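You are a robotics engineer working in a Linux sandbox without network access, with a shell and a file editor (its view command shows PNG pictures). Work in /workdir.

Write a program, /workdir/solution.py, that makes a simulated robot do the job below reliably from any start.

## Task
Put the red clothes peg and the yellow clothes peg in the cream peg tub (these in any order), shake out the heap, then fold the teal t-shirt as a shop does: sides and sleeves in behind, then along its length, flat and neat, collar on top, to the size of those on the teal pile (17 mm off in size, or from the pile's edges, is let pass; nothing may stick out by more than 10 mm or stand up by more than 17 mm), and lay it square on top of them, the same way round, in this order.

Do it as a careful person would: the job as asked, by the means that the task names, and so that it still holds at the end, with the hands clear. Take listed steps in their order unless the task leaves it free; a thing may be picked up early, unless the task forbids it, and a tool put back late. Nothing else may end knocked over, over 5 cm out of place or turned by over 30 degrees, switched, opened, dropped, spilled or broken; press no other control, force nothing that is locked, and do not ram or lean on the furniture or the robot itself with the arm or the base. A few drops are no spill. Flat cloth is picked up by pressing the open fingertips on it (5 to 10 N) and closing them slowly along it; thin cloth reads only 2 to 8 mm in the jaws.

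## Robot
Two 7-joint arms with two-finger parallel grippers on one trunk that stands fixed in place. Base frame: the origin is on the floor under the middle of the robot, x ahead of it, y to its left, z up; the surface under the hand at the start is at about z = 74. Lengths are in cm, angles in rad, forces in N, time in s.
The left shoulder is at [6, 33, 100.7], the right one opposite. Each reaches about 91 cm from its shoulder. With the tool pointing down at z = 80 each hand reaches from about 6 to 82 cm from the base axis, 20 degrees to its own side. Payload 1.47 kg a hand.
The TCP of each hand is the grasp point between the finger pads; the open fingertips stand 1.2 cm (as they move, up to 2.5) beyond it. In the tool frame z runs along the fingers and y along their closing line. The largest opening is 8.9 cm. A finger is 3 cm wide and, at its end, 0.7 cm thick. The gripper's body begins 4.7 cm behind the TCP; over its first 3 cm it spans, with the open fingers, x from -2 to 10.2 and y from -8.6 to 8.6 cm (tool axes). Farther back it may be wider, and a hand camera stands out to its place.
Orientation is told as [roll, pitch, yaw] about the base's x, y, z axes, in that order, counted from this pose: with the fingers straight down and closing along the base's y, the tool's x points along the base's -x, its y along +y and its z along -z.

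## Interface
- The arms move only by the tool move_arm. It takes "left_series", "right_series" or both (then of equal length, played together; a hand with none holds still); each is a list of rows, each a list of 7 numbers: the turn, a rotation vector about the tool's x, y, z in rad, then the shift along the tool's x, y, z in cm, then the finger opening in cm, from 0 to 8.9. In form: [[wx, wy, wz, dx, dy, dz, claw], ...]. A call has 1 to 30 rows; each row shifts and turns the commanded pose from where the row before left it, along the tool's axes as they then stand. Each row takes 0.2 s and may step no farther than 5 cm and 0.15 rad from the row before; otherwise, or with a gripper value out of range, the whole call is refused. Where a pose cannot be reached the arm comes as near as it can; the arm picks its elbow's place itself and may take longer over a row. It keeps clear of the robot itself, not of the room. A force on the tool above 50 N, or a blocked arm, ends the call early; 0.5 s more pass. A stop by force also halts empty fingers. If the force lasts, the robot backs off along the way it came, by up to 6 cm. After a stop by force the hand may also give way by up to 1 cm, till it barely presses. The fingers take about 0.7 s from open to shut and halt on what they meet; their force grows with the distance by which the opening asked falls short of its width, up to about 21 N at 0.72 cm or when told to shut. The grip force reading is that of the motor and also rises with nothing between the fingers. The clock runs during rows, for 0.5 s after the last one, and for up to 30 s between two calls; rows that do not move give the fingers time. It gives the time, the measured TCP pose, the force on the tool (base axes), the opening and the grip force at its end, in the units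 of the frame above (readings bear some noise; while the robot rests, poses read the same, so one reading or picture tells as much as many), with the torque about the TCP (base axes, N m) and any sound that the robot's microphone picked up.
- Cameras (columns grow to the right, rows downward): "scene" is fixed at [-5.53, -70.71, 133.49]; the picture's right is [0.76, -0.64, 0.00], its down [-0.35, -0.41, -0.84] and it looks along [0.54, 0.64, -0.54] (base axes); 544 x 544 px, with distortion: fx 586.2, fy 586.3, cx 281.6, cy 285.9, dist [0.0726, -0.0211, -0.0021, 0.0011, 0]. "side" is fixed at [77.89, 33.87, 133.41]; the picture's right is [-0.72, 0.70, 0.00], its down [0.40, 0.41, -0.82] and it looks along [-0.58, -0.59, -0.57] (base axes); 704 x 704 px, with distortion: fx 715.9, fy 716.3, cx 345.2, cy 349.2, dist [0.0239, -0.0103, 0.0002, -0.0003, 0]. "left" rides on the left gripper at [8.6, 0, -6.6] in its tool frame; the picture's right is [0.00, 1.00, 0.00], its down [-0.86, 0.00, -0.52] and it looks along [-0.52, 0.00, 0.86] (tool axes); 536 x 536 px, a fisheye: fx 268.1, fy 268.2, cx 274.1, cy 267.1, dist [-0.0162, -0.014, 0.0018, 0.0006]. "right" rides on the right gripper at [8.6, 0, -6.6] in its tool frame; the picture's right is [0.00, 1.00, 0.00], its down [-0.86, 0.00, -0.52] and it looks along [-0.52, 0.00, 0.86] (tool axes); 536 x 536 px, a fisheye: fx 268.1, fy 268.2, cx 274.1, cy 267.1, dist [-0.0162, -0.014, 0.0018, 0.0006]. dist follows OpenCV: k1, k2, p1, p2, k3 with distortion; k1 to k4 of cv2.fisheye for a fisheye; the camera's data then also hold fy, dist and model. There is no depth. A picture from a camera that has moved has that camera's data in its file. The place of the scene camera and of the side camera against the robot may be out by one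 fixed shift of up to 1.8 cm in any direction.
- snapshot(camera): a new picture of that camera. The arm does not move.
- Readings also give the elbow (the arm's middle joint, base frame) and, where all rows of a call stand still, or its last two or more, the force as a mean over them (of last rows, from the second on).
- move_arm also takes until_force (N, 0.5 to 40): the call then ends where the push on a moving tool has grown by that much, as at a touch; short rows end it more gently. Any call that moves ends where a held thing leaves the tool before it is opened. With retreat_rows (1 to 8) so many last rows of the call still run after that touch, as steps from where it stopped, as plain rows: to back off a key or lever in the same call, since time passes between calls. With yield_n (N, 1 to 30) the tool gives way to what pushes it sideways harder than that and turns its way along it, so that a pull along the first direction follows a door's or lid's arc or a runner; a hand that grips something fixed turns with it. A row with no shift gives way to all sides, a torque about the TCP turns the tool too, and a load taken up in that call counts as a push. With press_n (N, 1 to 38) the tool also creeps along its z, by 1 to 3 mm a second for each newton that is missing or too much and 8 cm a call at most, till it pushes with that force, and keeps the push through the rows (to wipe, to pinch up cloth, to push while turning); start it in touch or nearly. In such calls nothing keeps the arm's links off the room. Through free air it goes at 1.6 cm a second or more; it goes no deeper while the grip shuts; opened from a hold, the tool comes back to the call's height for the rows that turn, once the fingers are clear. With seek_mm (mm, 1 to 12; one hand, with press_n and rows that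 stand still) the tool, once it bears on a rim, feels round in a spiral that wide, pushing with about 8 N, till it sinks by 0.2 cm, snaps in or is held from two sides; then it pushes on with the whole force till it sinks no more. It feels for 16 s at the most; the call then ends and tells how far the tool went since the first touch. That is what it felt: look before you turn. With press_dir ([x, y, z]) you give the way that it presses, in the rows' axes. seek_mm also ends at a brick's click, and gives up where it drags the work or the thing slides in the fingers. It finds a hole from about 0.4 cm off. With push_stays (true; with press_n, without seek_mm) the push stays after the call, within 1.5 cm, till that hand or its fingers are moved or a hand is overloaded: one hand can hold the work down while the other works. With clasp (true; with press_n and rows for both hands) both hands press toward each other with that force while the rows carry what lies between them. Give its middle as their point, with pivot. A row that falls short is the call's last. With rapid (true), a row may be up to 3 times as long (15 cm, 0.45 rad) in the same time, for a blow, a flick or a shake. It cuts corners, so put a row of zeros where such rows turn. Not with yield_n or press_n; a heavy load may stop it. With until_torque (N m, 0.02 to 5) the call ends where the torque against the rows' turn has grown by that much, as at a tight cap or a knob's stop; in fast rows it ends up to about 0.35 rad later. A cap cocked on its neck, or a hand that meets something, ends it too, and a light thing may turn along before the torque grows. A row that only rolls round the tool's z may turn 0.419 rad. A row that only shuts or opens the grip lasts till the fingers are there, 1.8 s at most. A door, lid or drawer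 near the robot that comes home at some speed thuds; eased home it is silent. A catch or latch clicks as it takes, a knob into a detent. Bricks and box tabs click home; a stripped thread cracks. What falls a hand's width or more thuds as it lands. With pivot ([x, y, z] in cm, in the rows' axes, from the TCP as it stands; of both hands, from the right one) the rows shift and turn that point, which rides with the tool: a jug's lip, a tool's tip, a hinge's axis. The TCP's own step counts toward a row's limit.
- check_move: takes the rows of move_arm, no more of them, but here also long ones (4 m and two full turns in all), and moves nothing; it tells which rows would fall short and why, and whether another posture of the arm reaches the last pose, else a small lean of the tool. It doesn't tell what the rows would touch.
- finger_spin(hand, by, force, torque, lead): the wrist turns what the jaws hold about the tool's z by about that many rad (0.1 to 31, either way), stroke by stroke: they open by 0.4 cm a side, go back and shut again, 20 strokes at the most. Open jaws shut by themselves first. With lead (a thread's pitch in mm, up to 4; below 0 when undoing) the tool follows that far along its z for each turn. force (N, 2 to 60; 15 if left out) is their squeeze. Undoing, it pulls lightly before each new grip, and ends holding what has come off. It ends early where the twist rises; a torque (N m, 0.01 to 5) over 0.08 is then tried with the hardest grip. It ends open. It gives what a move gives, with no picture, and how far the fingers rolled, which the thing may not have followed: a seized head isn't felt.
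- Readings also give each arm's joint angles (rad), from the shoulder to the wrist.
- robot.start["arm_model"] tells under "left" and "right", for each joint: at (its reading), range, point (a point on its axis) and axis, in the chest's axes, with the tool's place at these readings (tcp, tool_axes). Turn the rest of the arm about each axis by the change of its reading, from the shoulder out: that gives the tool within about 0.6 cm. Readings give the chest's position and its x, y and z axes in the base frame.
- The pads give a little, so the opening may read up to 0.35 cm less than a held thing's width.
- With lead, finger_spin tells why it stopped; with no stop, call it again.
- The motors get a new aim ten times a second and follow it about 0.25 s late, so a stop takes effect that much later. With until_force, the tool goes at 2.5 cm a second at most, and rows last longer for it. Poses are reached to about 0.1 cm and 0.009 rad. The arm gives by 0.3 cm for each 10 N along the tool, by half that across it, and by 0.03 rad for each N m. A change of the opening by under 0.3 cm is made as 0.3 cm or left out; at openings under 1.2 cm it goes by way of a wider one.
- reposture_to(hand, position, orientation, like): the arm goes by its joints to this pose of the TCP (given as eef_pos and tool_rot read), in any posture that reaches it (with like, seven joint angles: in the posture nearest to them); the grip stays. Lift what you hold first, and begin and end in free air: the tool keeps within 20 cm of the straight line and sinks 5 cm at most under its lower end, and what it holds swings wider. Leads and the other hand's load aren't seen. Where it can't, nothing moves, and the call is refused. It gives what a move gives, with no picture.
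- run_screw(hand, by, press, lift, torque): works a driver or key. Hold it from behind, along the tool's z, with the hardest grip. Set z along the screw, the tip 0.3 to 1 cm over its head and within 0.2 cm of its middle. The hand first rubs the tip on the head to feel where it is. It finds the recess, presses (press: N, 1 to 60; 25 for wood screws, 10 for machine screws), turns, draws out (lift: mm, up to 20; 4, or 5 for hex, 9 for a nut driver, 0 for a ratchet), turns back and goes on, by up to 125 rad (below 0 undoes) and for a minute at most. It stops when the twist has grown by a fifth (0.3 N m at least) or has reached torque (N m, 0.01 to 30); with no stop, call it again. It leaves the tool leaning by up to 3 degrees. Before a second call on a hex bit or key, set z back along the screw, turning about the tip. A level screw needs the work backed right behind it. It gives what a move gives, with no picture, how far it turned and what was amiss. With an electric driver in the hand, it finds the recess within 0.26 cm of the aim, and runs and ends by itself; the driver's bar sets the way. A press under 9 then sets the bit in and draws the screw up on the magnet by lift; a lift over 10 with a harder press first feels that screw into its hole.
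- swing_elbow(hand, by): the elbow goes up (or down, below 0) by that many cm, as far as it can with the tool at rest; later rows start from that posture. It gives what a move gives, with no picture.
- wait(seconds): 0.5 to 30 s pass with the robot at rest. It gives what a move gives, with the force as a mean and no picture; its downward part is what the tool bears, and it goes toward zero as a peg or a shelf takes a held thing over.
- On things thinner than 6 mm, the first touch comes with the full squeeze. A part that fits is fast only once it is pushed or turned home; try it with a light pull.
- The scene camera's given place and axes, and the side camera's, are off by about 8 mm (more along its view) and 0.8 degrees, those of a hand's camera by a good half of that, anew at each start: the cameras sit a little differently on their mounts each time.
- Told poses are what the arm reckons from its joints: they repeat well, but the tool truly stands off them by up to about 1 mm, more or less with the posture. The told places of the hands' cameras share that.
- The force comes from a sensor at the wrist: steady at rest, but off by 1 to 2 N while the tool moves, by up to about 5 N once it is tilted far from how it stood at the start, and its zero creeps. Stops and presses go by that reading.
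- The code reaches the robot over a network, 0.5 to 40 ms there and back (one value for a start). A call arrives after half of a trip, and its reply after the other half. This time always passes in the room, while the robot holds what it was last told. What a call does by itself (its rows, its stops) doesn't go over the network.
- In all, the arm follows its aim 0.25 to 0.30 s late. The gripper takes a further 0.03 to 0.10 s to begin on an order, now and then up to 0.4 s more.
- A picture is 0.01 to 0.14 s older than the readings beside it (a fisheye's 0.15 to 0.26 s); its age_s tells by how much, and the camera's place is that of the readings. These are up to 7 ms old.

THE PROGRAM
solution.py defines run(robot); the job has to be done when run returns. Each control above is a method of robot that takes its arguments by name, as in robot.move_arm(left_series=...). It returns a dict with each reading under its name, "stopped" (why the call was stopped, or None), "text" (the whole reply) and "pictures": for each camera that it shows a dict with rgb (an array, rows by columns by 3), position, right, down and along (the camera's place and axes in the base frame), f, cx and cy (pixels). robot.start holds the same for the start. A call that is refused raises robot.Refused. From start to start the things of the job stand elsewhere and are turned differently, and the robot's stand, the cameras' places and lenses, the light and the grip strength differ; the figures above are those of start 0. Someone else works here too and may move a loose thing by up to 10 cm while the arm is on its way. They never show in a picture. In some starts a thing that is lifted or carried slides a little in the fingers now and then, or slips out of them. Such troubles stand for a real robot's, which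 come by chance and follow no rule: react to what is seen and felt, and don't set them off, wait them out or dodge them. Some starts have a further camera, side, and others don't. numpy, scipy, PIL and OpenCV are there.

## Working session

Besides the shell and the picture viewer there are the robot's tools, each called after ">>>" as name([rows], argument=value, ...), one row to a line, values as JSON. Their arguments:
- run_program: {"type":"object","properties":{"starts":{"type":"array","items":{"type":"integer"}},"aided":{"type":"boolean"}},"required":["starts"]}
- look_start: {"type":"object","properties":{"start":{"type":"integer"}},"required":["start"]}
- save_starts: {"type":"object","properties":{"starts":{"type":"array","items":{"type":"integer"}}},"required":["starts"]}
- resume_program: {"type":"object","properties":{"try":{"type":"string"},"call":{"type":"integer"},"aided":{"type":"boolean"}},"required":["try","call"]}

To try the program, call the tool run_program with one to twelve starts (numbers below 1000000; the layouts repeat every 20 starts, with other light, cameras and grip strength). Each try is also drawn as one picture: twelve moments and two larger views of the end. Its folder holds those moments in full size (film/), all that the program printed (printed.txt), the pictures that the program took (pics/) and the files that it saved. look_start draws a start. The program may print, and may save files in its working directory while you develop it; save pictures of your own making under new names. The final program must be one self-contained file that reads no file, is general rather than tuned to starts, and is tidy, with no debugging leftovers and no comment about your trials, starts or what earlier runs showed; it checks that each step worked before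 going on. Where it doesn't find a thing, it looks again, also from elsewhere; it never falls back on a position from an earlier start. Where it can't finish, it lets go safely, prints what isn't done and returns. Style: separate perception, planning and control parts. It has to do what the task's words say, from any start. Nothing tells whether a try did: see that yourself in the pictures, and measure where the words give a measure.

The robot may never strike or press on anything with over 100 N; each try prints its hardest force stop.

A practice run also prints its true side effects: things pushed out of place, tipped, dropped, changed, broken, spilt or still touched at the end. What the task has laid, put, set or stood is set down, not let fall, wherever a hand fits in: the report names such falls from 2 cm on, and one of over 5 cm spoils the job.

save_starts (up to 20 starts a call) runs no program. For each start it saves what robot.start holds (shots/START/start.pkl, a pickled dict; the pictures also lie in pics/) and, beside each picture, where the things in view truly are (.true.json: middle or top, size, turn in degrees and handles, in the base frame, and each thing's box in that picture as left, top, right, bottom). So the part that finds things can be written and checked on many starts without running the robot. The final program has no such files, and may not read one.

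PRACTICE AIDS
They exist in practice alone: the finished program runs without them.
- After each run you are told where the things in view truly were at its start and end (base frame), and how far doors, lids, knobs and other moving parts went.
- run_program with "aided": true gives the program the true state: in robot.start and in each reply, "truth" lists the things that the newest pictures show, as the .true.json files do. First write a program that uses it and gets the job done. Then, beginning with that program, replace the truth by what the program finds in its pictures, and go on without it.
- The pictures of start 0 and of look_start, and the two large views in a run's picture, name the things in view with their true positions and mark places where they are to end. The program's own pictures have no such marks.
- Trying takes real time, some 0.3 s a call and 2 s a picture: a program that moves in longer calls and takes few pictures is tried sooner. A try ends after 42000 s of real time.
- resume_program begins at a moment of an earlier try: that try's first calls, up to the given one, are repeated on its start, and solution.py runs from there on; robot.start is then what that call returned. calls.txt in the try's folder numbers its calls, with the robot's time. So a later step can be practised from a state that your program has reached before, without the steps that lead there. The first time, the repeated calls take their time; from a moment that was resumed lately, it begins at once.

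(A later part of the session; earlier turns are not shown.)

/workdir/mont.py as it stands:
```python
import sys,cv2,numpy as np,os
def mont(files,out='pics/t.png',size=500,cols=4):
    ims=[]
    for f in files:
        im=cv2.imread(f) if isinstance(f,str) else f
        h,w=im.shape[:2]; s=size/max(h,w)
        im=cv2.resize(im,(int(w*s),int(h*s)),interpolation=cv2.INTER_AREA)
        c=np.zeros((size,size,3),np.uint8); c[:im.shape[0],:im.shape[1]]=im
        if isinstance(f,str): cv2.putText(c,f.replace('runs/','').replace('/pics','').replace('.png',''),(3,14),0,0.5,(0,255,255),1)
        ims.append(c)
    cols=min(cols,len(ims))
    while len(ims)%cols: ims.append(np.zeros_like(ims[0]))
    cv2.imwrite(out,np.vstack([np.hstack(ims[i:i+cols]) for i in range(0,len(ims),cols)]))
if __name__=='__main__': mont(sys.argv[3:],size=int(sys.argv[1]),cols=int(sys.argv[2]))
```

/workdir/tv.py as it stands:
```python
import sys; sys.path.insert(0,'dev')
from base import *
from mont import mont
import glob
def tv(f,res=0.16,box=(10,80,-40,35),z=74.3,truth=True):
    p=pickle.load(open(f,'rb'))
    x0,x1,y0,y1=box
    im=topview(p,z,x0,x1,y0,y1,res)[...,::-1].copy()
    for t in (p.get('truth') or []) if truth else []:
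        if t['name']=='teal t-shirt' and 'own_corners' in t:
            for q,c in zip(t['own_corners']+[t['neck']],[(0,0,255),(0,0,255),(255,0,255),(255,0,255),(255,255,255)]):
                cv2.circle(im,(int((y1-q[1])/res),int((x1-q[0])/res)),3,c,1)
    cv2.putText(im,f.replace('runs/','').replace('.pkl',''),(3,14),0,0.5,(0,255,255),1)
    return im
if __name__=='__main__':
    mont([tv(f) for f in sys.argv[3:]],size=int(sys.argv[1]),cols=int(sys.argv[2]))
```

View /workdir/pics/a.png

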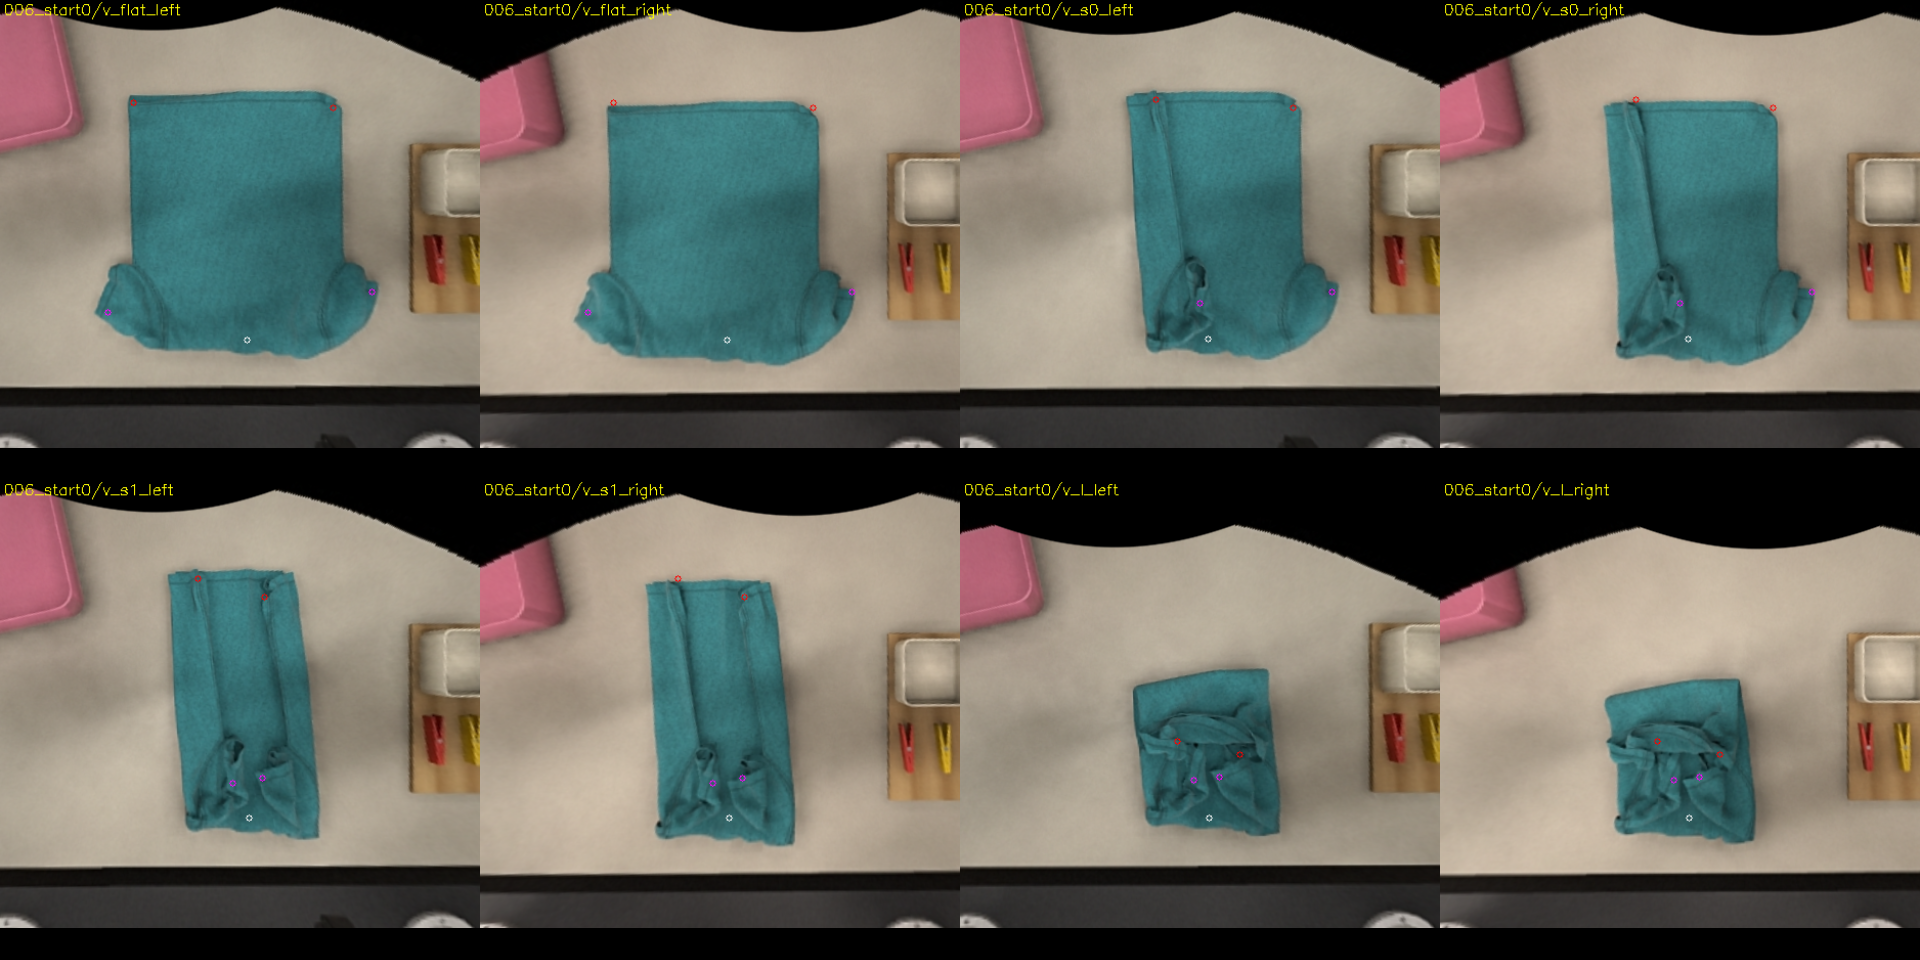

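View /workdir/pics/t.png

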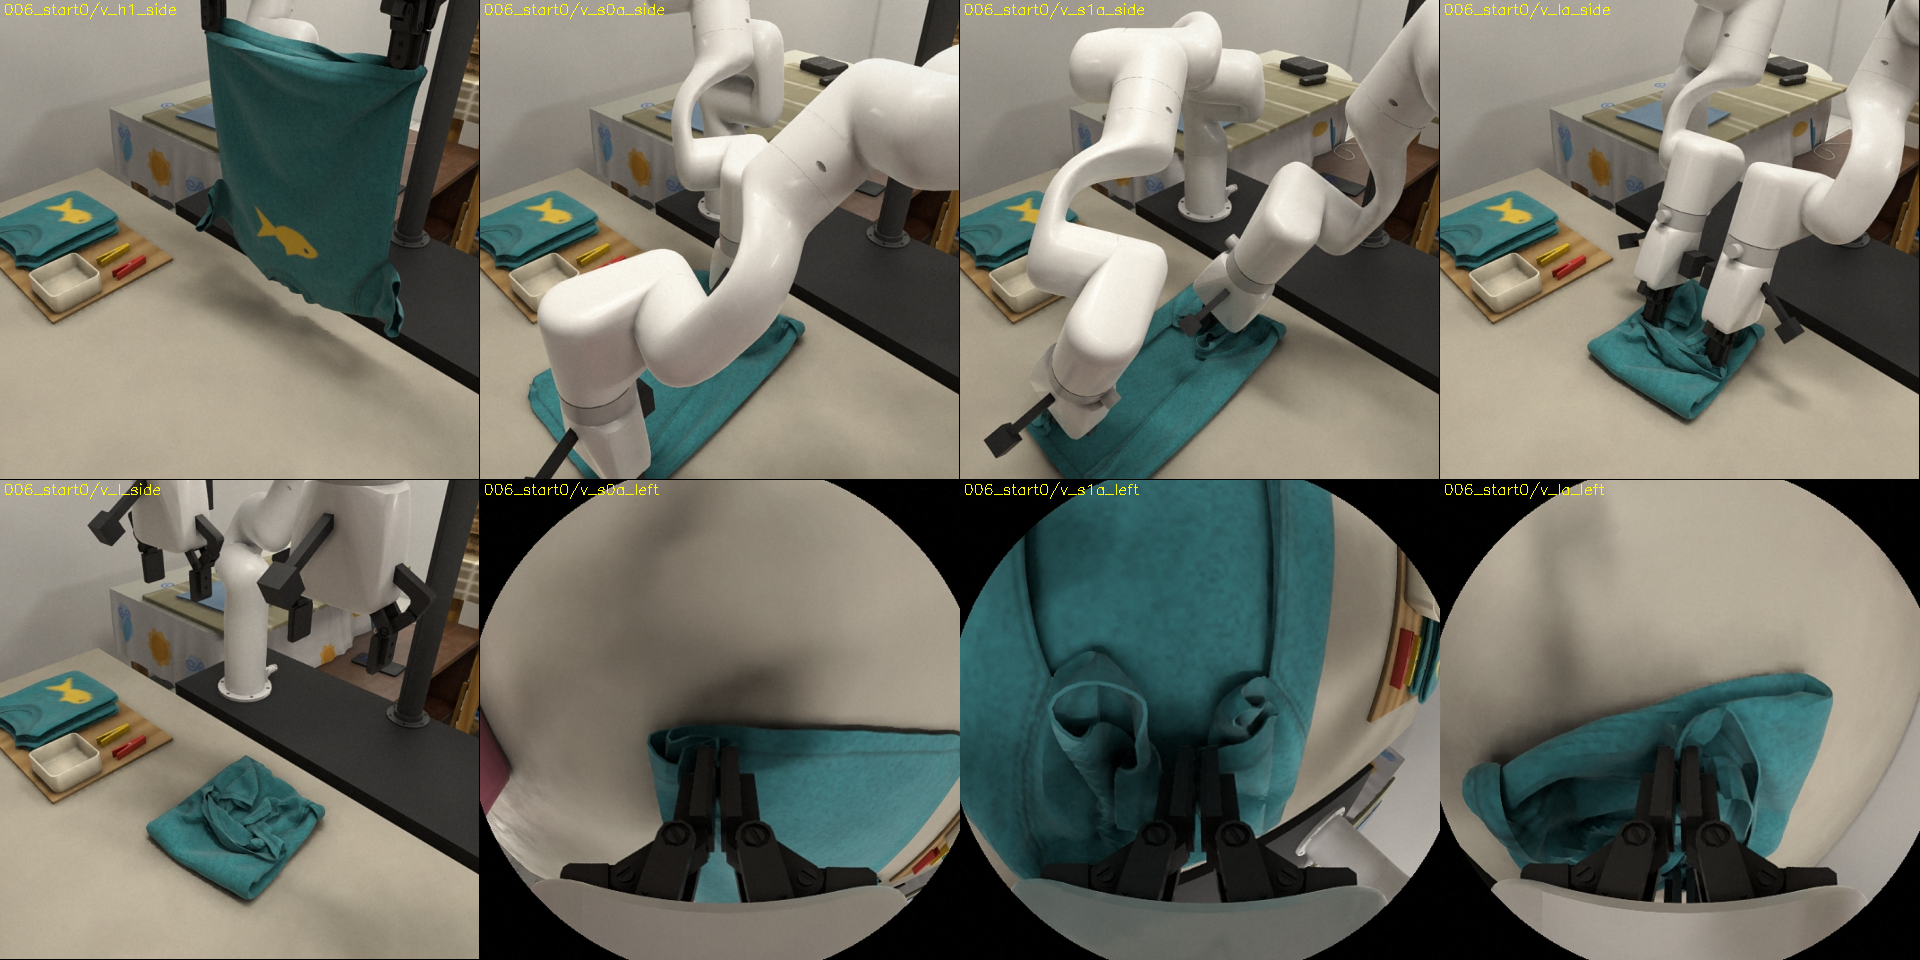

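```bash
cd /workdir; R=runs/006_start0; python3 - <<'E'
import cv2,numpy as np
from mont import mont
from tv import tv
R='runs/006_start0/'
a=cv2.imread(R+'v_h1_side.png'); b=cv2.imread(R+'v_l_side.png')[350:650,150:550]; c=cv2.imread(R+'v_la_side.png')[380:650,180:520]
mont([a[:560,220:700],b,c,R+'v_lp_left.png',R+'v_lp_right.png',R+'v_p1_left.png'],size=640,cols=3)
E
cat $R/log.txt | cut -c1-260
```

```text
frame [54.   0.8] [-0.98396185 -0.17837905] [array([15.5, -1.7]), array([-15.5,   1.7]), array([21.7, 20.6]), array([-21.6,  29.8]), array([-0. , 17.4])]
#1 t=28.1 rt=5 n=5 l [52.5, 14.63, 82.49, 4.78, 0.01, -0.0] err=[-0.02, -0.04, 0.05] F=[0.3, 0.1, -0.2] gap=3.39 g=0.0 {'rapid': True}  
#1 t=28.1 rt=5 n=5 r [54.44, -13.05, 82.39, 1.65, 0.0, -0.0] err=[-0.04, 0.09, -0.05] F=[0.4, 0.0, 0.0] gap=3.36 g=0.1 {'rapid': True}  
#2 t=29.8 rt=13 n=2 l [52.56, 14.68, 77.12, 4.78, 0.01, -0.0] err=[0.04, 0.01, 0.08] F=[0.0, -0.1, 0.0] gap=3.39 g=0.1   
#2 t=29.8 rt=13 n=2 r [54.46, -13.04, 77.01, 1.64, 0.0, 0.0] err=[-0.02, 0.1, -0.03] F=[0.3, -0.1, -0.2] gap=3.36 g=0.1   
#3 t=31.7 rt=33 n=7 l [51.31, 14.65, 76.73, 4.78, 0.0, -0.01] err=[0.3, 0.09, -0.31] F=[1.5, 0.1, 4.5] gap=0.28 g=5.3 {'press_n': 6}  
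#3 t=31.7 rt=33 n=7 r [53.15, -13.13, 76.69, 1.64, 0.0, -0.0] err=[0.17, 0.12, -0.35] F=[1.7, -0.2, 4.0] gap=0.24 g=21.1 {'press_n': 6}  
#4 snap left {'own_corners': [[51.2, 16.3, 75.2], [53.2, -14.1, 74.9], [28.5, -25.8, 75.1], [29.9, 18.5, 75.2]], 'neck': [37.0, -2.3, 74.6], 'lies_open': 0.67, 'top_z': 77.5}
#5 snap right {'own_corners': [[51.2, 16.3, 75.2], [53.2, -14.1, 74.9], [28.5, -25.8, 75.1], [29.9, 18.5, 75.2]], 'neck': [37.0, -2.3, 74.6], 'lies_open': 0.67, 'top_z': 77.5}
#6 t=34.3 rt=46 n=9 l [30.2, 12.03, 121.94, 4.72, 0.0, -0.0] err=[0.2, -0.09, -0.06] F=[-0.5, -0.1, -0.2] gap=0.28 g=5.6 {'rapid': True}  
#6 t=34.3 rt=46 n=9 r [30.02, -16.03, 121.76, 1.57, 0.0, 0.0] err=[0.02, 0.09, -0.24] F=[-0.4, 0.2, -0.4] gap=0.24 g=20.7 {'rapid': True}  
#7 snap side {'own_corners': [[30.2, 13.7, 120.4], [30.0, -17.0, 120.0], [30.0, -21.1, 84.8], [29.4, 16.6, 85.9]], 'neck': [25.8, -2.9, 78.9], 'lies_open': 0.21, 'top_z': 121.1}
#8 t=38.1 rt=62 n=15 l [62.74, 12.16, 77.06, 4.72, 0.0, 0.0] err=[-0.26, 0.04, -0.44] F=[-0.1, -0.3, -0.3] gap=0.28 g=6.0   
#8 t=38.1 rt=62 n=15 r [62.78, -16.19, 77.09, 1.57, 0.0, 0.0] err=[-0.22, -0.07, -0.41] F=[0.2, -0.1, -0.1] gap=0.24 g=20.3   
#9 t=39.8 rt=17 n=5 l [64.25, 12.15, 84.9, 4.72, 0.0, 0.0] err=[-0.25, 0.03, -0.6] F=[0.2, 0.2, -1.6] gap=3.46 g=0.1   
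#9 t=39.8 rt=17 n=5 r [64.32, -16.16, 84.96, 1.57, -0.0, 0.0] err=[-0.18, -0.04, -0.54] F=[0.2, 0.0, -0.9] gap=3.53 g=0.0   
#10 t=42.3 rt=5 n=6 l [42.97, 11.13, 112.08, 3.14, -0.0, -0.0] err=[-0.03, 0.13, 0.08] F=[0.0, -0.1, -0.2] gap=8.86 g=0.1 {'rapid': True}  
#10 t=42.3 rt=5 n=6 r [43.01, -15.03, 112.01, 3.14, -0.0, -0.0] err=[0.01, -0.03, 0.01] F=[0.4, 0.1, -0.2] gap=8.89 g=0.0 {'rapid': True}  
#11 snap left {'own_corners': [[64.0, 14.2, 75.0], [63.1, -17.1, 75.3], [34.3, -23.1, 74.1], [31.2, 18.1, 74.1]], 'neck': [26.8, -3.7, 74.2], 'lies_open': 0.89, 'top_z': 77.1}
#12 snap right {'own_corners': [[64.0, 14.2, 75.0], [63.1, -17.1, 75.3], [34.3, -23.1, 74.1], [31.2, 18.1, 74.1]], 'neck': [26.8, -3.7, 74.2], 'lies_open': 0.89, 'top_z': 77.1}
frame [63.55 -1.45] [-0.99813103 -0.06111006] [array([15.6, -1.4]), array([-15.6,   1.4]), array([21.5, 31.1]), array([-19.8,  30.5]), array([ 0. , 36.8])]
#13 t=44.4 rt=4 n=6 l [62.4, 13.61, 82.57, 3.2, -0.0, -0.0] err=[0.07, 0.01, 0.13] F=[0.0, -0.3, 0.4] gap=3.36 g=0.1 {'rapid': True}  
#13 t=44.4 rt=4 n=6 r [32.11, 17.05, 82.4, 3.2, 0.0, 0.0] err=[0.04, -0.0, -0.04] F=[0.1, -0.2, 0.1] gap=3.36 g=0.0 {'rapid': True}  
#14 t=46.0 rt=18 n=2 l [62.4, 13.59, 77.1, 3.2, -0.0, -0.0] err=[0.07, -0.01, 0.06] F=[0.2, -0.1, -0.1] gap=3.36 g=0.0   
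#14 t=46.0 rt=18 n=2 r [32.15, 17.11, 77.16, 3.2, 0.0, -0.0] err=[0.08, 0.06, 0.12] F=[0.1, 0.1, -0.1] gap=3.36 g=0.1   
#15 t=48.0 rt=36 n=7 l [62.66, 12.19, 76.72, 3.2, -0.0, -0.01] err=[0.23, 0.1, -0.32] F=[0.0, 1.9, 5.7] gap=0.28 g=5.0 {'press_n': 6}  
#15 t=48.0 rt=36 n=7 r [32.26, 15.85, 76.74, 3.2, 0.01, -0.0] err=[0.1, 0.31, -0.3] F=[0.2, 1.1, 5.6] gap=0.32 g=20.8 {'press_n': 6}  
#16 snap left {'own_corners': [[63.8, 12.2, 74.8], [63.2, -16.9, 75.4], [34.3, -23.1, 74.1], [31.4, 15.9, 74.1]], 'neck': [26.8, -3.7, 74.2], 'lies_open': 0.87, 'top_z': 77.1}
#17 snap right {'own_corners': [[63.8, 12.2, 74.8], [63.2, -16.9, 75.4], [34.3, -23.1, 74.1], [31.4, 15.9, 74.1]], 'neck': [26.8, -3.7, 74.2], 'lies_open': 0.87, 'top_z': 77.1}
#18 t=50.7 rt=46 n=10 l [62.77, 4.51, 77.3, 3.2, -0.0, 0.0] err=[-0.11, -0.12, -0.33] F=[-0.4, 0.0, 0.4] gap=0.28 g=4.9 {'rapid': True}  
#18 t=50.7 rt=46 n=10 r [33.12, -2.65, 77.42, 3.2, -0.01, 0.0] err=[-0.14, -0.16, -0.21] F=[0.8, 0.5, 1.8] gap=0.32 g=20.3 {'rapid': True}  
#19 snap left {'own_corners': [[63.8, 4.5, 75.4], [63.2, -16.9, 75.4], [34.3, -23.1, 74.1], [32.3, -2.7, 74.8]], 'neck': [27.0, -3.9, 74.2], 'lies_open': 0.68, 'top_z': 78.3}
#20 snap right {'own_corners': [[63.8, 4.5, 75.4], [63.2, -16.9, 75.4], [34.3, -23.1, 74.1], [32.3, -2.7, 74.8]], 'neck': [27.0, -3.9, 74.2], 'lies_open': 0.68, 'top_z': 78.3}
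#21 snap side {'own_corners': [[63.8, 4.5, 75.4], [63.2, -16.9, 75.4], [34.3, -23.1, 74.1], [32.3, -2.7, 74.8]], 'neck': [27.0, -3.9, 74.2], 'lies_open': 0.68, 'top_z': 78.3}
#22 t=53.6 rt=96 n=5 l [62.9, 3.04, 85.23, 3.2, -0.0, 0.0] err=[-0.07, -0.09, -0.4] F=[0.2, 0.1, -0.2] gap=3.46 g=0.0   
#22 t=53.6 rt=96 n=5 r [33.23, -4.12, 85.35, 3.2, -0.01, 0.0] err=[-0.12, -0.13, -0.28] F=[0.1, 0.0, -0.3] gap=3.53 g=0.2   
#23 t=54.9 rt=9 n=3 r [34.83, -17.0, 99.87, 3.2, -0.01, 0.0] err=[-0.17, 0.0, -0.13] F=[0.3, 0.1, 0.3] gap=3.53 g=0.0 {'rapid': True}  
#23 t=54.9 rt=9 n=3 l [54.95, 12.9, 99.65, 3.2, -0.0, 0.0] err=[-0.05, -0.1, -0.35] F=[-0.3, -0.1, 0.3] gap=3.46 g=0.1 {'rapid': True}  
#24 t=56.1 rt=4 n=3 l [42.99, 10.89, 111.69, 3.14, -0.0, 0.0] err=[-0.01, -0.11, -0.31] F=[-0.1, -0.2, -0.2] gap=8.89 g=0.1 {'rapid': True}  
#24 t=56.1 rt=4 n=3 r [42.89, -15.03, 111.84, 3.14, -0.01, 0.01] err=[-0.11, -0.03, -0.16] F=[0.5, 0.1, 0.0] gap=8.89 g=0.0 {'rapid': True}  
#25 snap left {'own_corners': [[64.4, 4.4, 76.5], [63.1, -17.0, 75.3], [34.3, -23.1, 74.1], [32.5, -2.5, 75.2]], 'neck': [27.0, -3.8, 74.2], 'lies_open': 0.69, 'top_z': 78.4}
#26 snap right {'own_corners': [[64.4, 4.4, 76.5], [63.1, -17.0, 75.3], [34.3, -23.1, 74.1], [32.5, -2.5, 75.2]], 'neck': [27.0, -3.8, 74.2], 'lies_open': 0.69, 'top_z': 78.4}
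#27 t=58.2 rt=6 n=6 r [61.21, -17.02, 82.23, 3.2, -0.01, -0.0] err=[-0.16, -0.32, -0.21] F=[0.4, -0.2, -0.2] gap=3.36 g=0.1 {'rapid': True}  
#27 t=58.2 rt=6 n=6 l [34.95, -22.15, 82.06, 3.21, -0.0, 0.0] err=[-0.08, -0.2, -0.38] F=[0.1, 0.2, -0.1] gap=3.39 g=0.0 {'rapid': True}  
#28 t=59.1 rt=21 n=2 r [61.22, -17.0, 76.93, 3.2, -0.01, -0.0] err=[-0.15, -0.3, -0.11] F=[0.4, -0.1, 0.4] gap=3.36 g=0.0   
#28 t=59.1 rt=21 n=2 l [34.96, -22.2, 76.91, 3.21, -0.0, 0.0] err=[-0.07, -0.25, -0.13] F=[0.8, -0.8, 7.2] gap=3.39 g=0.1   
#29 t=61.1 rt=92 n=7 r [61.29, -15.62, 76.68, 3.2, -0.01, -0.0] err=[0.01, -0.42, -0.36] F=[0.0, -1.6, 5.6] gap=0.35 g=21.2 {'press_n': 6}  
#29 t=61.1 rt=92 n=7 l [34.93, -20.82, 76.96, 3.21, -0.01, 0.0] err=[-0.01, -0.37, -0.08] F=[0.2, -1.6, 4.3] gap=0.32 g=6.0 {'press_n': 6}  
#30 snap right {'own_corners': [[64.6, 4.0, 76.5], [62.4, -15.6, 75.1], [34.1, -21.1, 74.2], [32.7, -2.6, 75.2]], 'neck': [27.0, -3.9, 74.2], 'lies_open': 0.67, 'top_z': 78.4}
#31 snap left {'own_corners': [[64.6, 4.0, 76.5], [62.4, -15.6, 75.1], [34.1, -21.1, 74.2], [32.7, -2.6, 75.2]], 'neck': [27.0, -3.9, 74.2], 'lies_open': 0.67, 'top_z': 78.4}
#32 t=63.9 rt=50 n=10 r [60.58, -6.48, 77.3, 3.2, -0.5, -0.03] err=[-0.17, 0.09, -0.43] F=[-0.6, -1.2, 0.3] gap=0.35 g=21.2 {'rapid': True}  
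#32 t=63.9 rt=50 n=10 l [33.97, -4.42, 77.59, 3.21, -0.49, -0.03] err=[0.0, 0.16, -0.14] F=[-0.4, -1.0, 0.4] gap=0.28 g=6.0 {'rapid': True}  
#33 snap right {'own_corners': [[64.6, 4.1, 76.5], [61.8, -7.2, 76.0], [33.3, -5.9, 75.2], [32.7, -2.6, 75.2]], 'neck': [27.1, -3.9, 74.2], 'lies_open': 0.53, 'top_z': 78.5}
#34 snap left {'own_corners': [[64.6, 4.1, 76.5], [61.8, -7.2, 76.0], [33.3, -5.9, 75.2], [32.7, -2.6, 75.2]], 'neck': [27.1, -3.9, 74.2], 'lies_open': 0.53, 'top_z': 78.5}
#35 snap side {'own_corners': [[64.6, 4.1, 76.5], [61.8, -7.2, 76.0], [33.2, -5.9, 75.2], [32.7, -2.6, 75.2]], 'neck': [27.1, -3.9, 74.2], 'lies_open': 0.53, 'top_z': 78.5}
#36 t=66.7 rt=39 n=5 l [33.93, -3.04, 85.7, 3.21, -0.49, -0.03] err=[0.05, 0.04, -0.03] F=[-0.8, -0.8, 0.2] gap=3.46 g=0.1   
#36 t=66.7 rt=39 n=5 r [60.54, -4.97, 85.33, 3.2, -0.5, -0.03] err=[-0.12, 0.11, -0.4] F=[-0.3, -0.6, 0.4] gap=3.43 g=0.0   
#37 t=68.6 rt=3 n=3 l [35.06, 12.97, 100.11, 3.21, -0.49, -0.03] err=[0.06, -0.03, 0.11] F=[-0.7, -0.8, 0.3] gap=3.46 g=0.1 {'rapid': True}  
#37 t=68.6 rt=3 n=3 r [54.89, -16.92, 99.54, 3.2, -0.5, -0.03] err=[-0.11, 0.08, -0.46] F=[-0.4, -1.0, 0.2] gap=3.43 g=0.2 {'rapid': True}  
#38 t=70.5 rt=3 n=3 l [42.97, 10.89, 112.02, 3.14, 0.0, -0.0] err=[-0.03, -0.11, 0.02] F=[0.0, 0.1, -0.2] gap=8.86 g=0.1 {'rapid': True}  
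#38 t=70.5 rt=3 n=3 r [42.97, -14.94, 111.59, 3.15, -0.0, 0.0] err=[-0.03, 0.06, -0.41] F=[0.3, 0.2, -0.1] gap=8.86 g=0.0 {'rapid': True}  
#39 snap left {'own_corners': [[64.6, 4.1, 76.5], [61.6, -6.4, 76.1], [33.4, -6.0, 75.7], [32.6, -1.4, 75.4]], 'neck': [27.1, -3.9, 74.2], 'lies_open': 0.54, 'top_z': 78.4}
#40 snap right {'own_corners': [[64.6, 4.1, 76.5], [61.6, -6.4, 76.1], [33.4, -6.0, 75.7], [32.6, -1.4, 75.4]], 'neck': [27.1, -3.9, 74.2], 'lies_open': 0.54, 'top_z': 78.4}
#41 t=72.1 rt=3 n=5 l [62.19, 5.37, 82.71, 4.77, 0.0, 0.0] err=[0.09, 0.07, 0.28] F=[0.9, -0.2, 1.0] gap=3.57 g=0.1 {'rapid': True}  
#41 t=72.1 rt=3 n=5 r [63.01, -7.53, 82.39, 1.64, -0.0, 0.0] err=[0.11, 0.14, -0.04] F=[0.9, 0.2, 1.7] gap=3.6 g=0.1 {'rapid': True}  
#42 t=73.0 rt=10 n=2 l [62.09, 5.44, 77.13, 4.77, 0.01, 0.0] err=[-0.01, 0.14, 0.1] F=[0.3, 0.0, 1.2] gap=3.57 g=0.1   
#42 t=73.0 rt=10 n=2 r [62.81, -7.54, 76.91, 1.63, 0.0, 0.0] err=[-0.09, 0.13, -0.12] F=[-1.0, -0.3, 7.9] gap=3.67 g=1.4   
#43 t=75.0 rt=42 n=7 l [60.7, 5.35, 77.0, 4.77, 0.01, -0.01] err=[0.2, 0.15, -0.03] F=[1.7, 0.6, 5.2] gap=0.56 g=3.6 {'press_n': 6}  
#43 t=75.0 rt=42 n=7 r [61.37, -7.53, 76.98, 1.63, 0.0, -0.0] err=[0.08, 0.24, -0.05] F=[1.7, -0.2, 4.8] gap=0.45 g=20.8 {'press_n': 6}  
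#44 snap left {'own_corners': [[62.0, 3.7, 74.5], [61.2, -6.3, 75.2], [33.8, -6.0, 75.7], [33.0, -1.5, 75.4]], 'neck': [27.1, -3.9, 74.2], 'lies_open': 0.53, 'top_z': 78.4}
#45 snap right {'own_corners': [[62.0, 3.7, 74.5], [61.2, -6.3, 75.2], [33.8, -6.0, 75.7], [33.0, -1.5, 75.4]], 'neck': [27.1, -3.9, 74.2], 'lies_open': 0.53, 'top_z': 78.4}
#46 t=80.8 rt=124 n=13 l [36.44, 3.84, 78.32, 4.77, 0.03, -0.39] err=[-0.26, 0.09, -0.12] F=[-0.1, -0.3, 0.7] gap=0.28 g=20.8 {'rapid': True}  
#46 t=80.8 rt=124 n=13 r [37.25, -9.3, 78.26, 1.63, 0.02, -0.39] err=[-0.25, -0.07, -0.18] F=[0.4, 0.3, -0.6] gap=0.38 g=20.8 {'rapid': True}  
#47 snap left {'own_corners': [[38.4, 2.2, 76.4], [37.8, -8.0, 76.5], [33.8, -6.0, 75.7], [33.1, -1.5, 75.4]], 'neck': [27.1, -3.9, 74.2], 'lies_open': 0.32, 'top_z': 78.8}
#48 snap side {'own_corners': [[38.4, 2.2, 76.4], [37.8, -8.0, 76.5], [33.8, -6.0, 75.7], [33.1, -1.5, 75.4]], 'neck': [27.1, -3.9, 74.2], 'lies_open': 0.32, 'top_z': 78.8}
#49 t=83.0 rt=37 n=5 l [34.96, 3.62, 86.27, 4.77, 0.03, -0.39] err=[-0.25, -0.03, -0.17] F=[-0.5, -0.5, -0.1] gap=3.46 g=0.2   
#49 t=83.0 rt=37 n=5 r [35.83, -9.37, 86.31, 1.63, 0.02, -0.39] err=[-0.17, -0.05, -0.13] F=[0.3, 0.6, -0.5] gap=3.53 g=0.0   
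#50 t=85.7 rt=17 n=7 l [38.11, 10.81, 111.89, 3.14, 0.0, 0.01] err=[0.11, -0.19, -0.11] F=[0.1, -0.1, -0.2] gap=8.89 g=0.2 {'rapid': True}  
#50 t=85.7 rt=17 n=7 r [37.95, -14.99, 111.88, 3.15, -0.0, 0.01] err=[-0.05, 0.01, -0.12] F=[0.5, 0.2, -0.2] gap=8.86 g=0.1 {'rapid': True}  
#51 snap left {'own_corners': [[39.1, 1.0, 77.6], [37.0, -8.8, 75.7], [33.6, -5.6, 75.7], [33.1, -1.6, 75.4]], 'neck': [27.1, -3.9, 74.2], 'lies_open': 0.32, 'top_z': 79.1}
#52 snap right {'own_corners': [[39.1, 1.0, 77.6], [37.0, -8.8, 75.7], [33.6, -5.6, 75.7], [33.1, -1.6, 75.4]], 'neck': [27.1, -3.9, 74.2], 'lies_open': 0.32, 'top_z': 79.1}
#53 snap side {'own_corners': [[39.1, 1.0, 77.6], [37.0, -8.8, 75.7], [33.6, -5.6, 75.7], [33.1, -1.6, 75.4]], 'neck': [27.1, -3.9, 74.2], 'lies_open': 0.32, 'top_z': 79.1}
{'name': 'teal t-shirt', 'centre': [37.9, -3.3, 75.3], 'corners': [[26.8, 5.4, 76.0], [25.0, -14.2, 75.5], [49.5, -12.1, 76.0], [46.8, 7.6, 75.6]], 'top_z': 79.1, 'own_corners': [[39.1, 1.0, 77.6], [37.0, -8.8, 75.7], [33.6, -5.6, 75.7], [33.1, -1.6, 75.4]], '
```

View /workdir/pics/t.png

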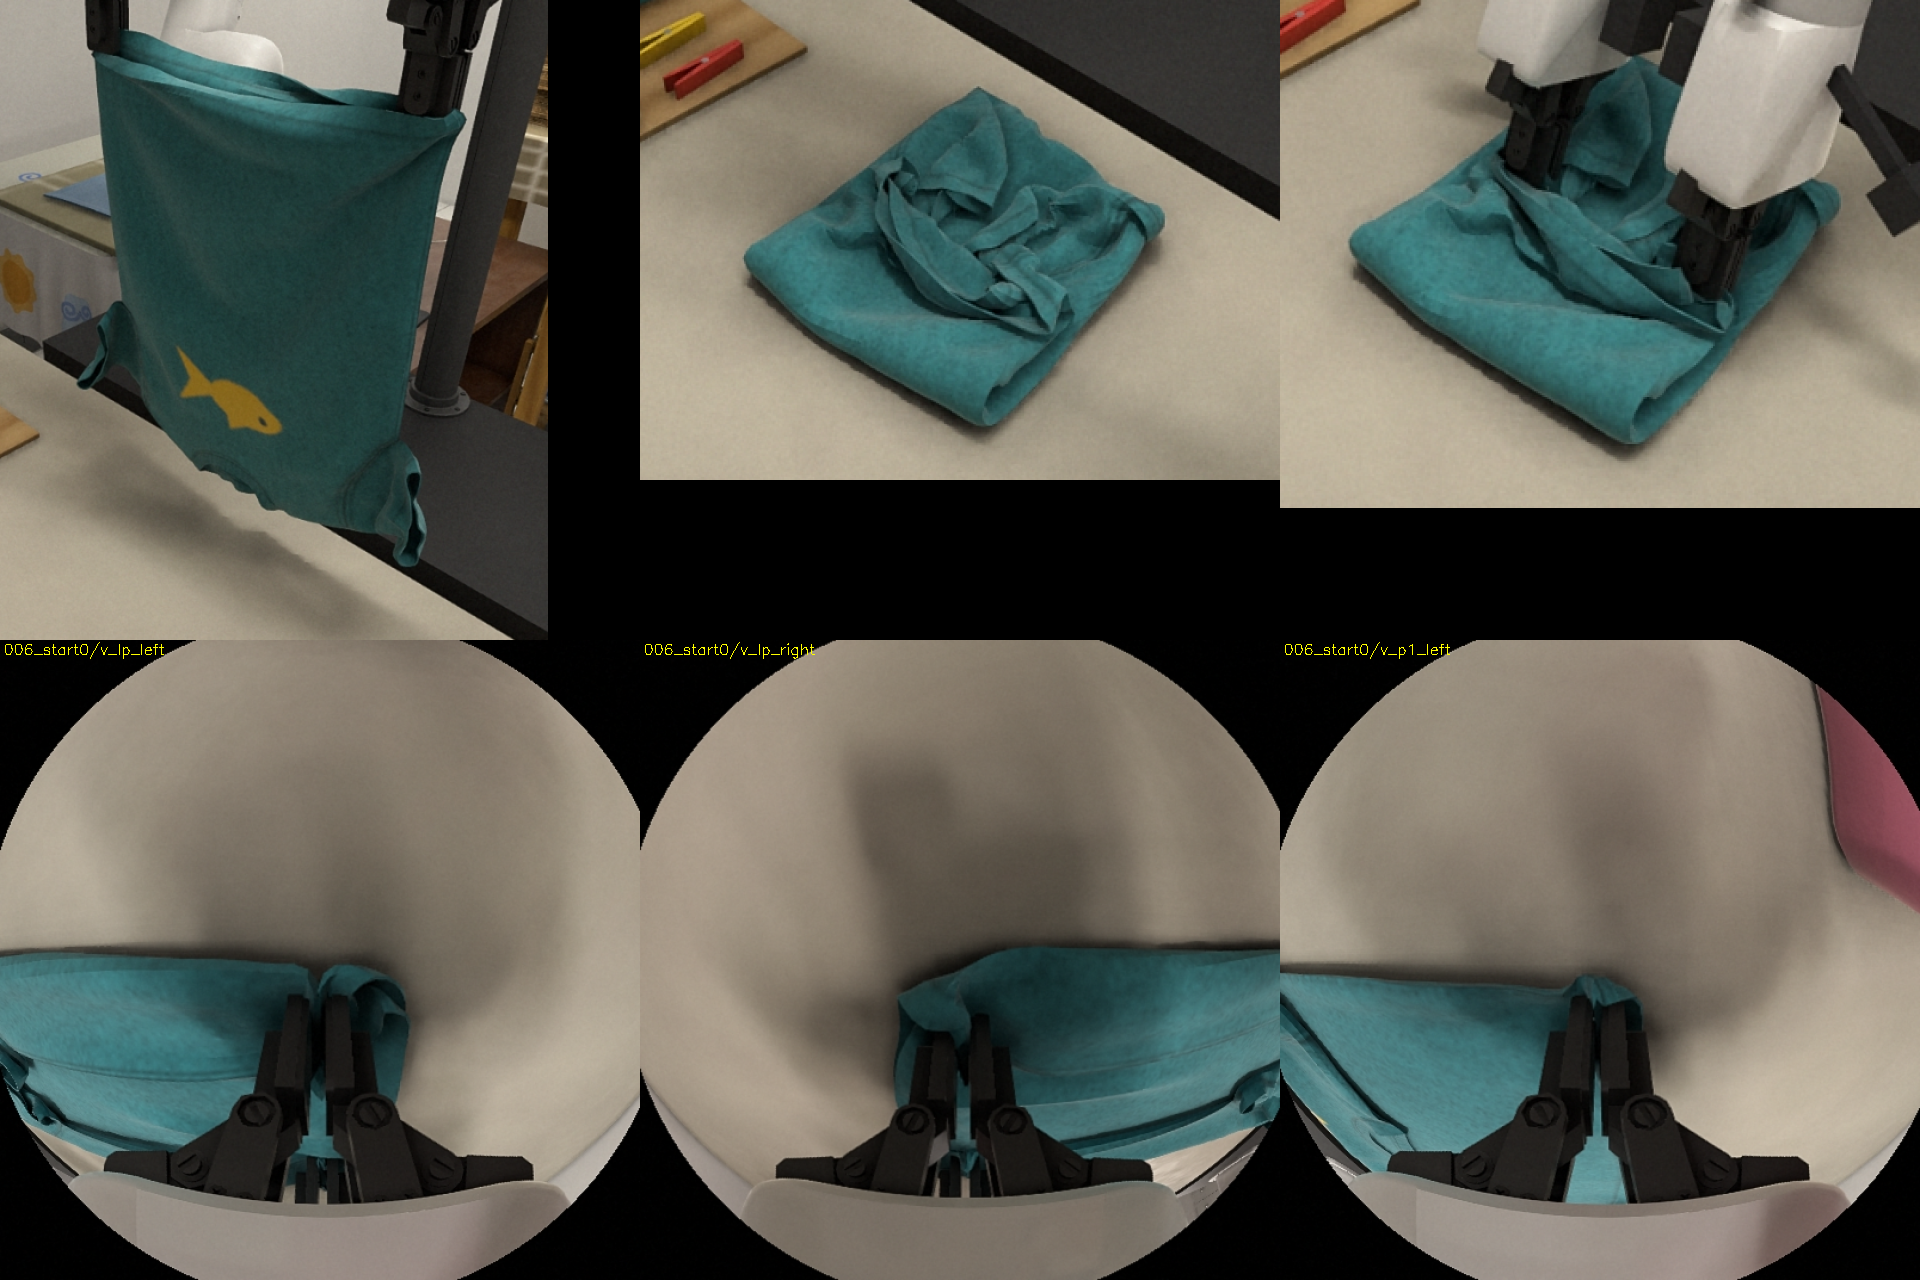

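```bash
cd /workdir
python3 - <<'E'
import pickle
p=pickle.load(open('runs/006_start0/v_l_right.pkl','rb'))
for t in p['truth']: print(t)
E
python3 -c "
import json
for t in json.load(open('/workdir/shots/0/pics/000_scene.true.json')): print(t)" 2>&1 | cut -c1-600; ls shots/0 shots/0/pics
```

```text
{'name': 'red clothes peg', 'centre': [39.1, -31.4, 75.6], 'size': [1.7, 7.2, 1.6], 'yaw': -86.0, 'tilt': 0, 'foot_top_z': [74.8, 76.4]}
{'name': 'peg tub', 'top': [50.6, -34.5, 75.2], 'size': [8.9, 8.9], 'yaw': -90.0}
{'name': 'yellow clothes peg', 'centre': [39.1, -36.9, 75.6], 'size': [1.7, 7.2, 1.6], 'yaw': -86.0, 'tilt': 0, 'foot_top_z': [74.8, 76.4]}
{'name': 'teal t-shirt', 'centre': [37.9, -3.3, 75.3], 'corners': [[26.8, 5.4, 76.0], [25.0, -14.2, 75.5], [49.5, -12.1, 76.0], [46.8, 7.6, 75.6]], 'top_z': 79.1, 'own_corners': [[39.1, 1.0, 77.6], [37.0, -8.8, 75.7], [33.6, -5.6, 75.7], [33.1, -1.6, 75.4]], 'lies_open': 0.32, 'neck': [27.1, -3.9, 74.2]}
{'name': 'cream peg tub', 'centre': [50.6, -34.5, 76.8], 'size': [9.5, 9.5, 4.0], 'yaw': -90.0, 'tilt': 0, 'foot_top_z': [74.8, 78.8]}
time_s
things
shots/0:
pics
start.pkl

shots/0/pics:
000_left.json
000_left.png
000_left.true.json
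000_right.json
000_right.png
000_right.true.json
000_scene.json
000_scene.png
000_scene.true.json
000_side.json
000_side.png
000_side.true.json
```

```bash
cd /workdir; python3 -c "
import json
for t in json.load(open('/workdir/shots/0/pics/000_scene.true.json'))['things']: print(t)" | cut -c1-500; cat runs/006_start0/printed.txt | tail -20
```

```text
{'name': 'red clothes peg', 'centre': [39.1, -31.4, 75.6], 'size': [1.7, 7.2, 1.6], 'yaw': -86.0, 'tilt': 0, 'foot_top_z': [74.8, 76.4], 'box': [337, 396, 379, 435]}
{'name': 'peg tub', 'top': [50.6, -34.5, 75.2], 'size': [8.9, 8.9], 'yaw': -90.0}
{'name': 'yellow clothes peg', 'centre': [39.1, -36.9, 75.6], 'size': [1.7, 7.2, 1.6], 'yaw': -86.0, 'tilt': 0, 'foot_top_z': [74.8, 76.4], 'box': [368, 419, 411, 461]}
{'name': 'teal t-shirt', 'centre': [44.9, 0.3, 77.0], 'corners': [[34.1, 0.4, 75.1], [48.9, -11.1, 74.8], [54.5, -4.1, 74.2], [43.5, 9.1, 74.9]], 'top_z': 83.8, 'own_corners': [[37.8, -0.5, 74.2], [43.3, 0.1, 74.1], [48.5, -9.9, 74.1], [38.9, 7.8, 74.1]], 'lies_open': 0.2, 'neck': [53.5, -2.4, 74.4], 'box': [207, 251, 316, 334]}
{'name': 'folded teal t-shirt', 'centre': [43.1, -52.6, 77.9], 'size': [18.9, 22.9, 2.1], 'yaw': -89.0, 'tilt': 0, 'foot_top_z': [76.9, 79.0], 'box': [404, 410, 570, 574]}
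{'name': 'folded teal t-shirt', 'centre': [44.1, -52.2, 75.8], 'size': [18.9, 22.9, 2.1], 'yaw': -92.0, 'tilt': 0, 'foot_top_z': [74.6, 77.0], 'box': [400, 469, 484, 572]}
{'name': 'plywood shirt board', 'centre': [43.6, -45.9, 74.4], 'size': [34.0, 26.0, 0.8], 'yaw': -90.0, 'tilt': 0, 'foot_top_z': [74.0, 74.8], 'box': [299, 384, 570, 574]}
{'name': 'cream peg tub', 'centre': [50.6, -34.5, 76.8], 'size': [9.5, 9.5, 4.0], 'yaw': -90.0, 'tilt': 0, 'foot_top_z': [74.8, 78.8], 'box': [384, 346, 477, 425]}
```

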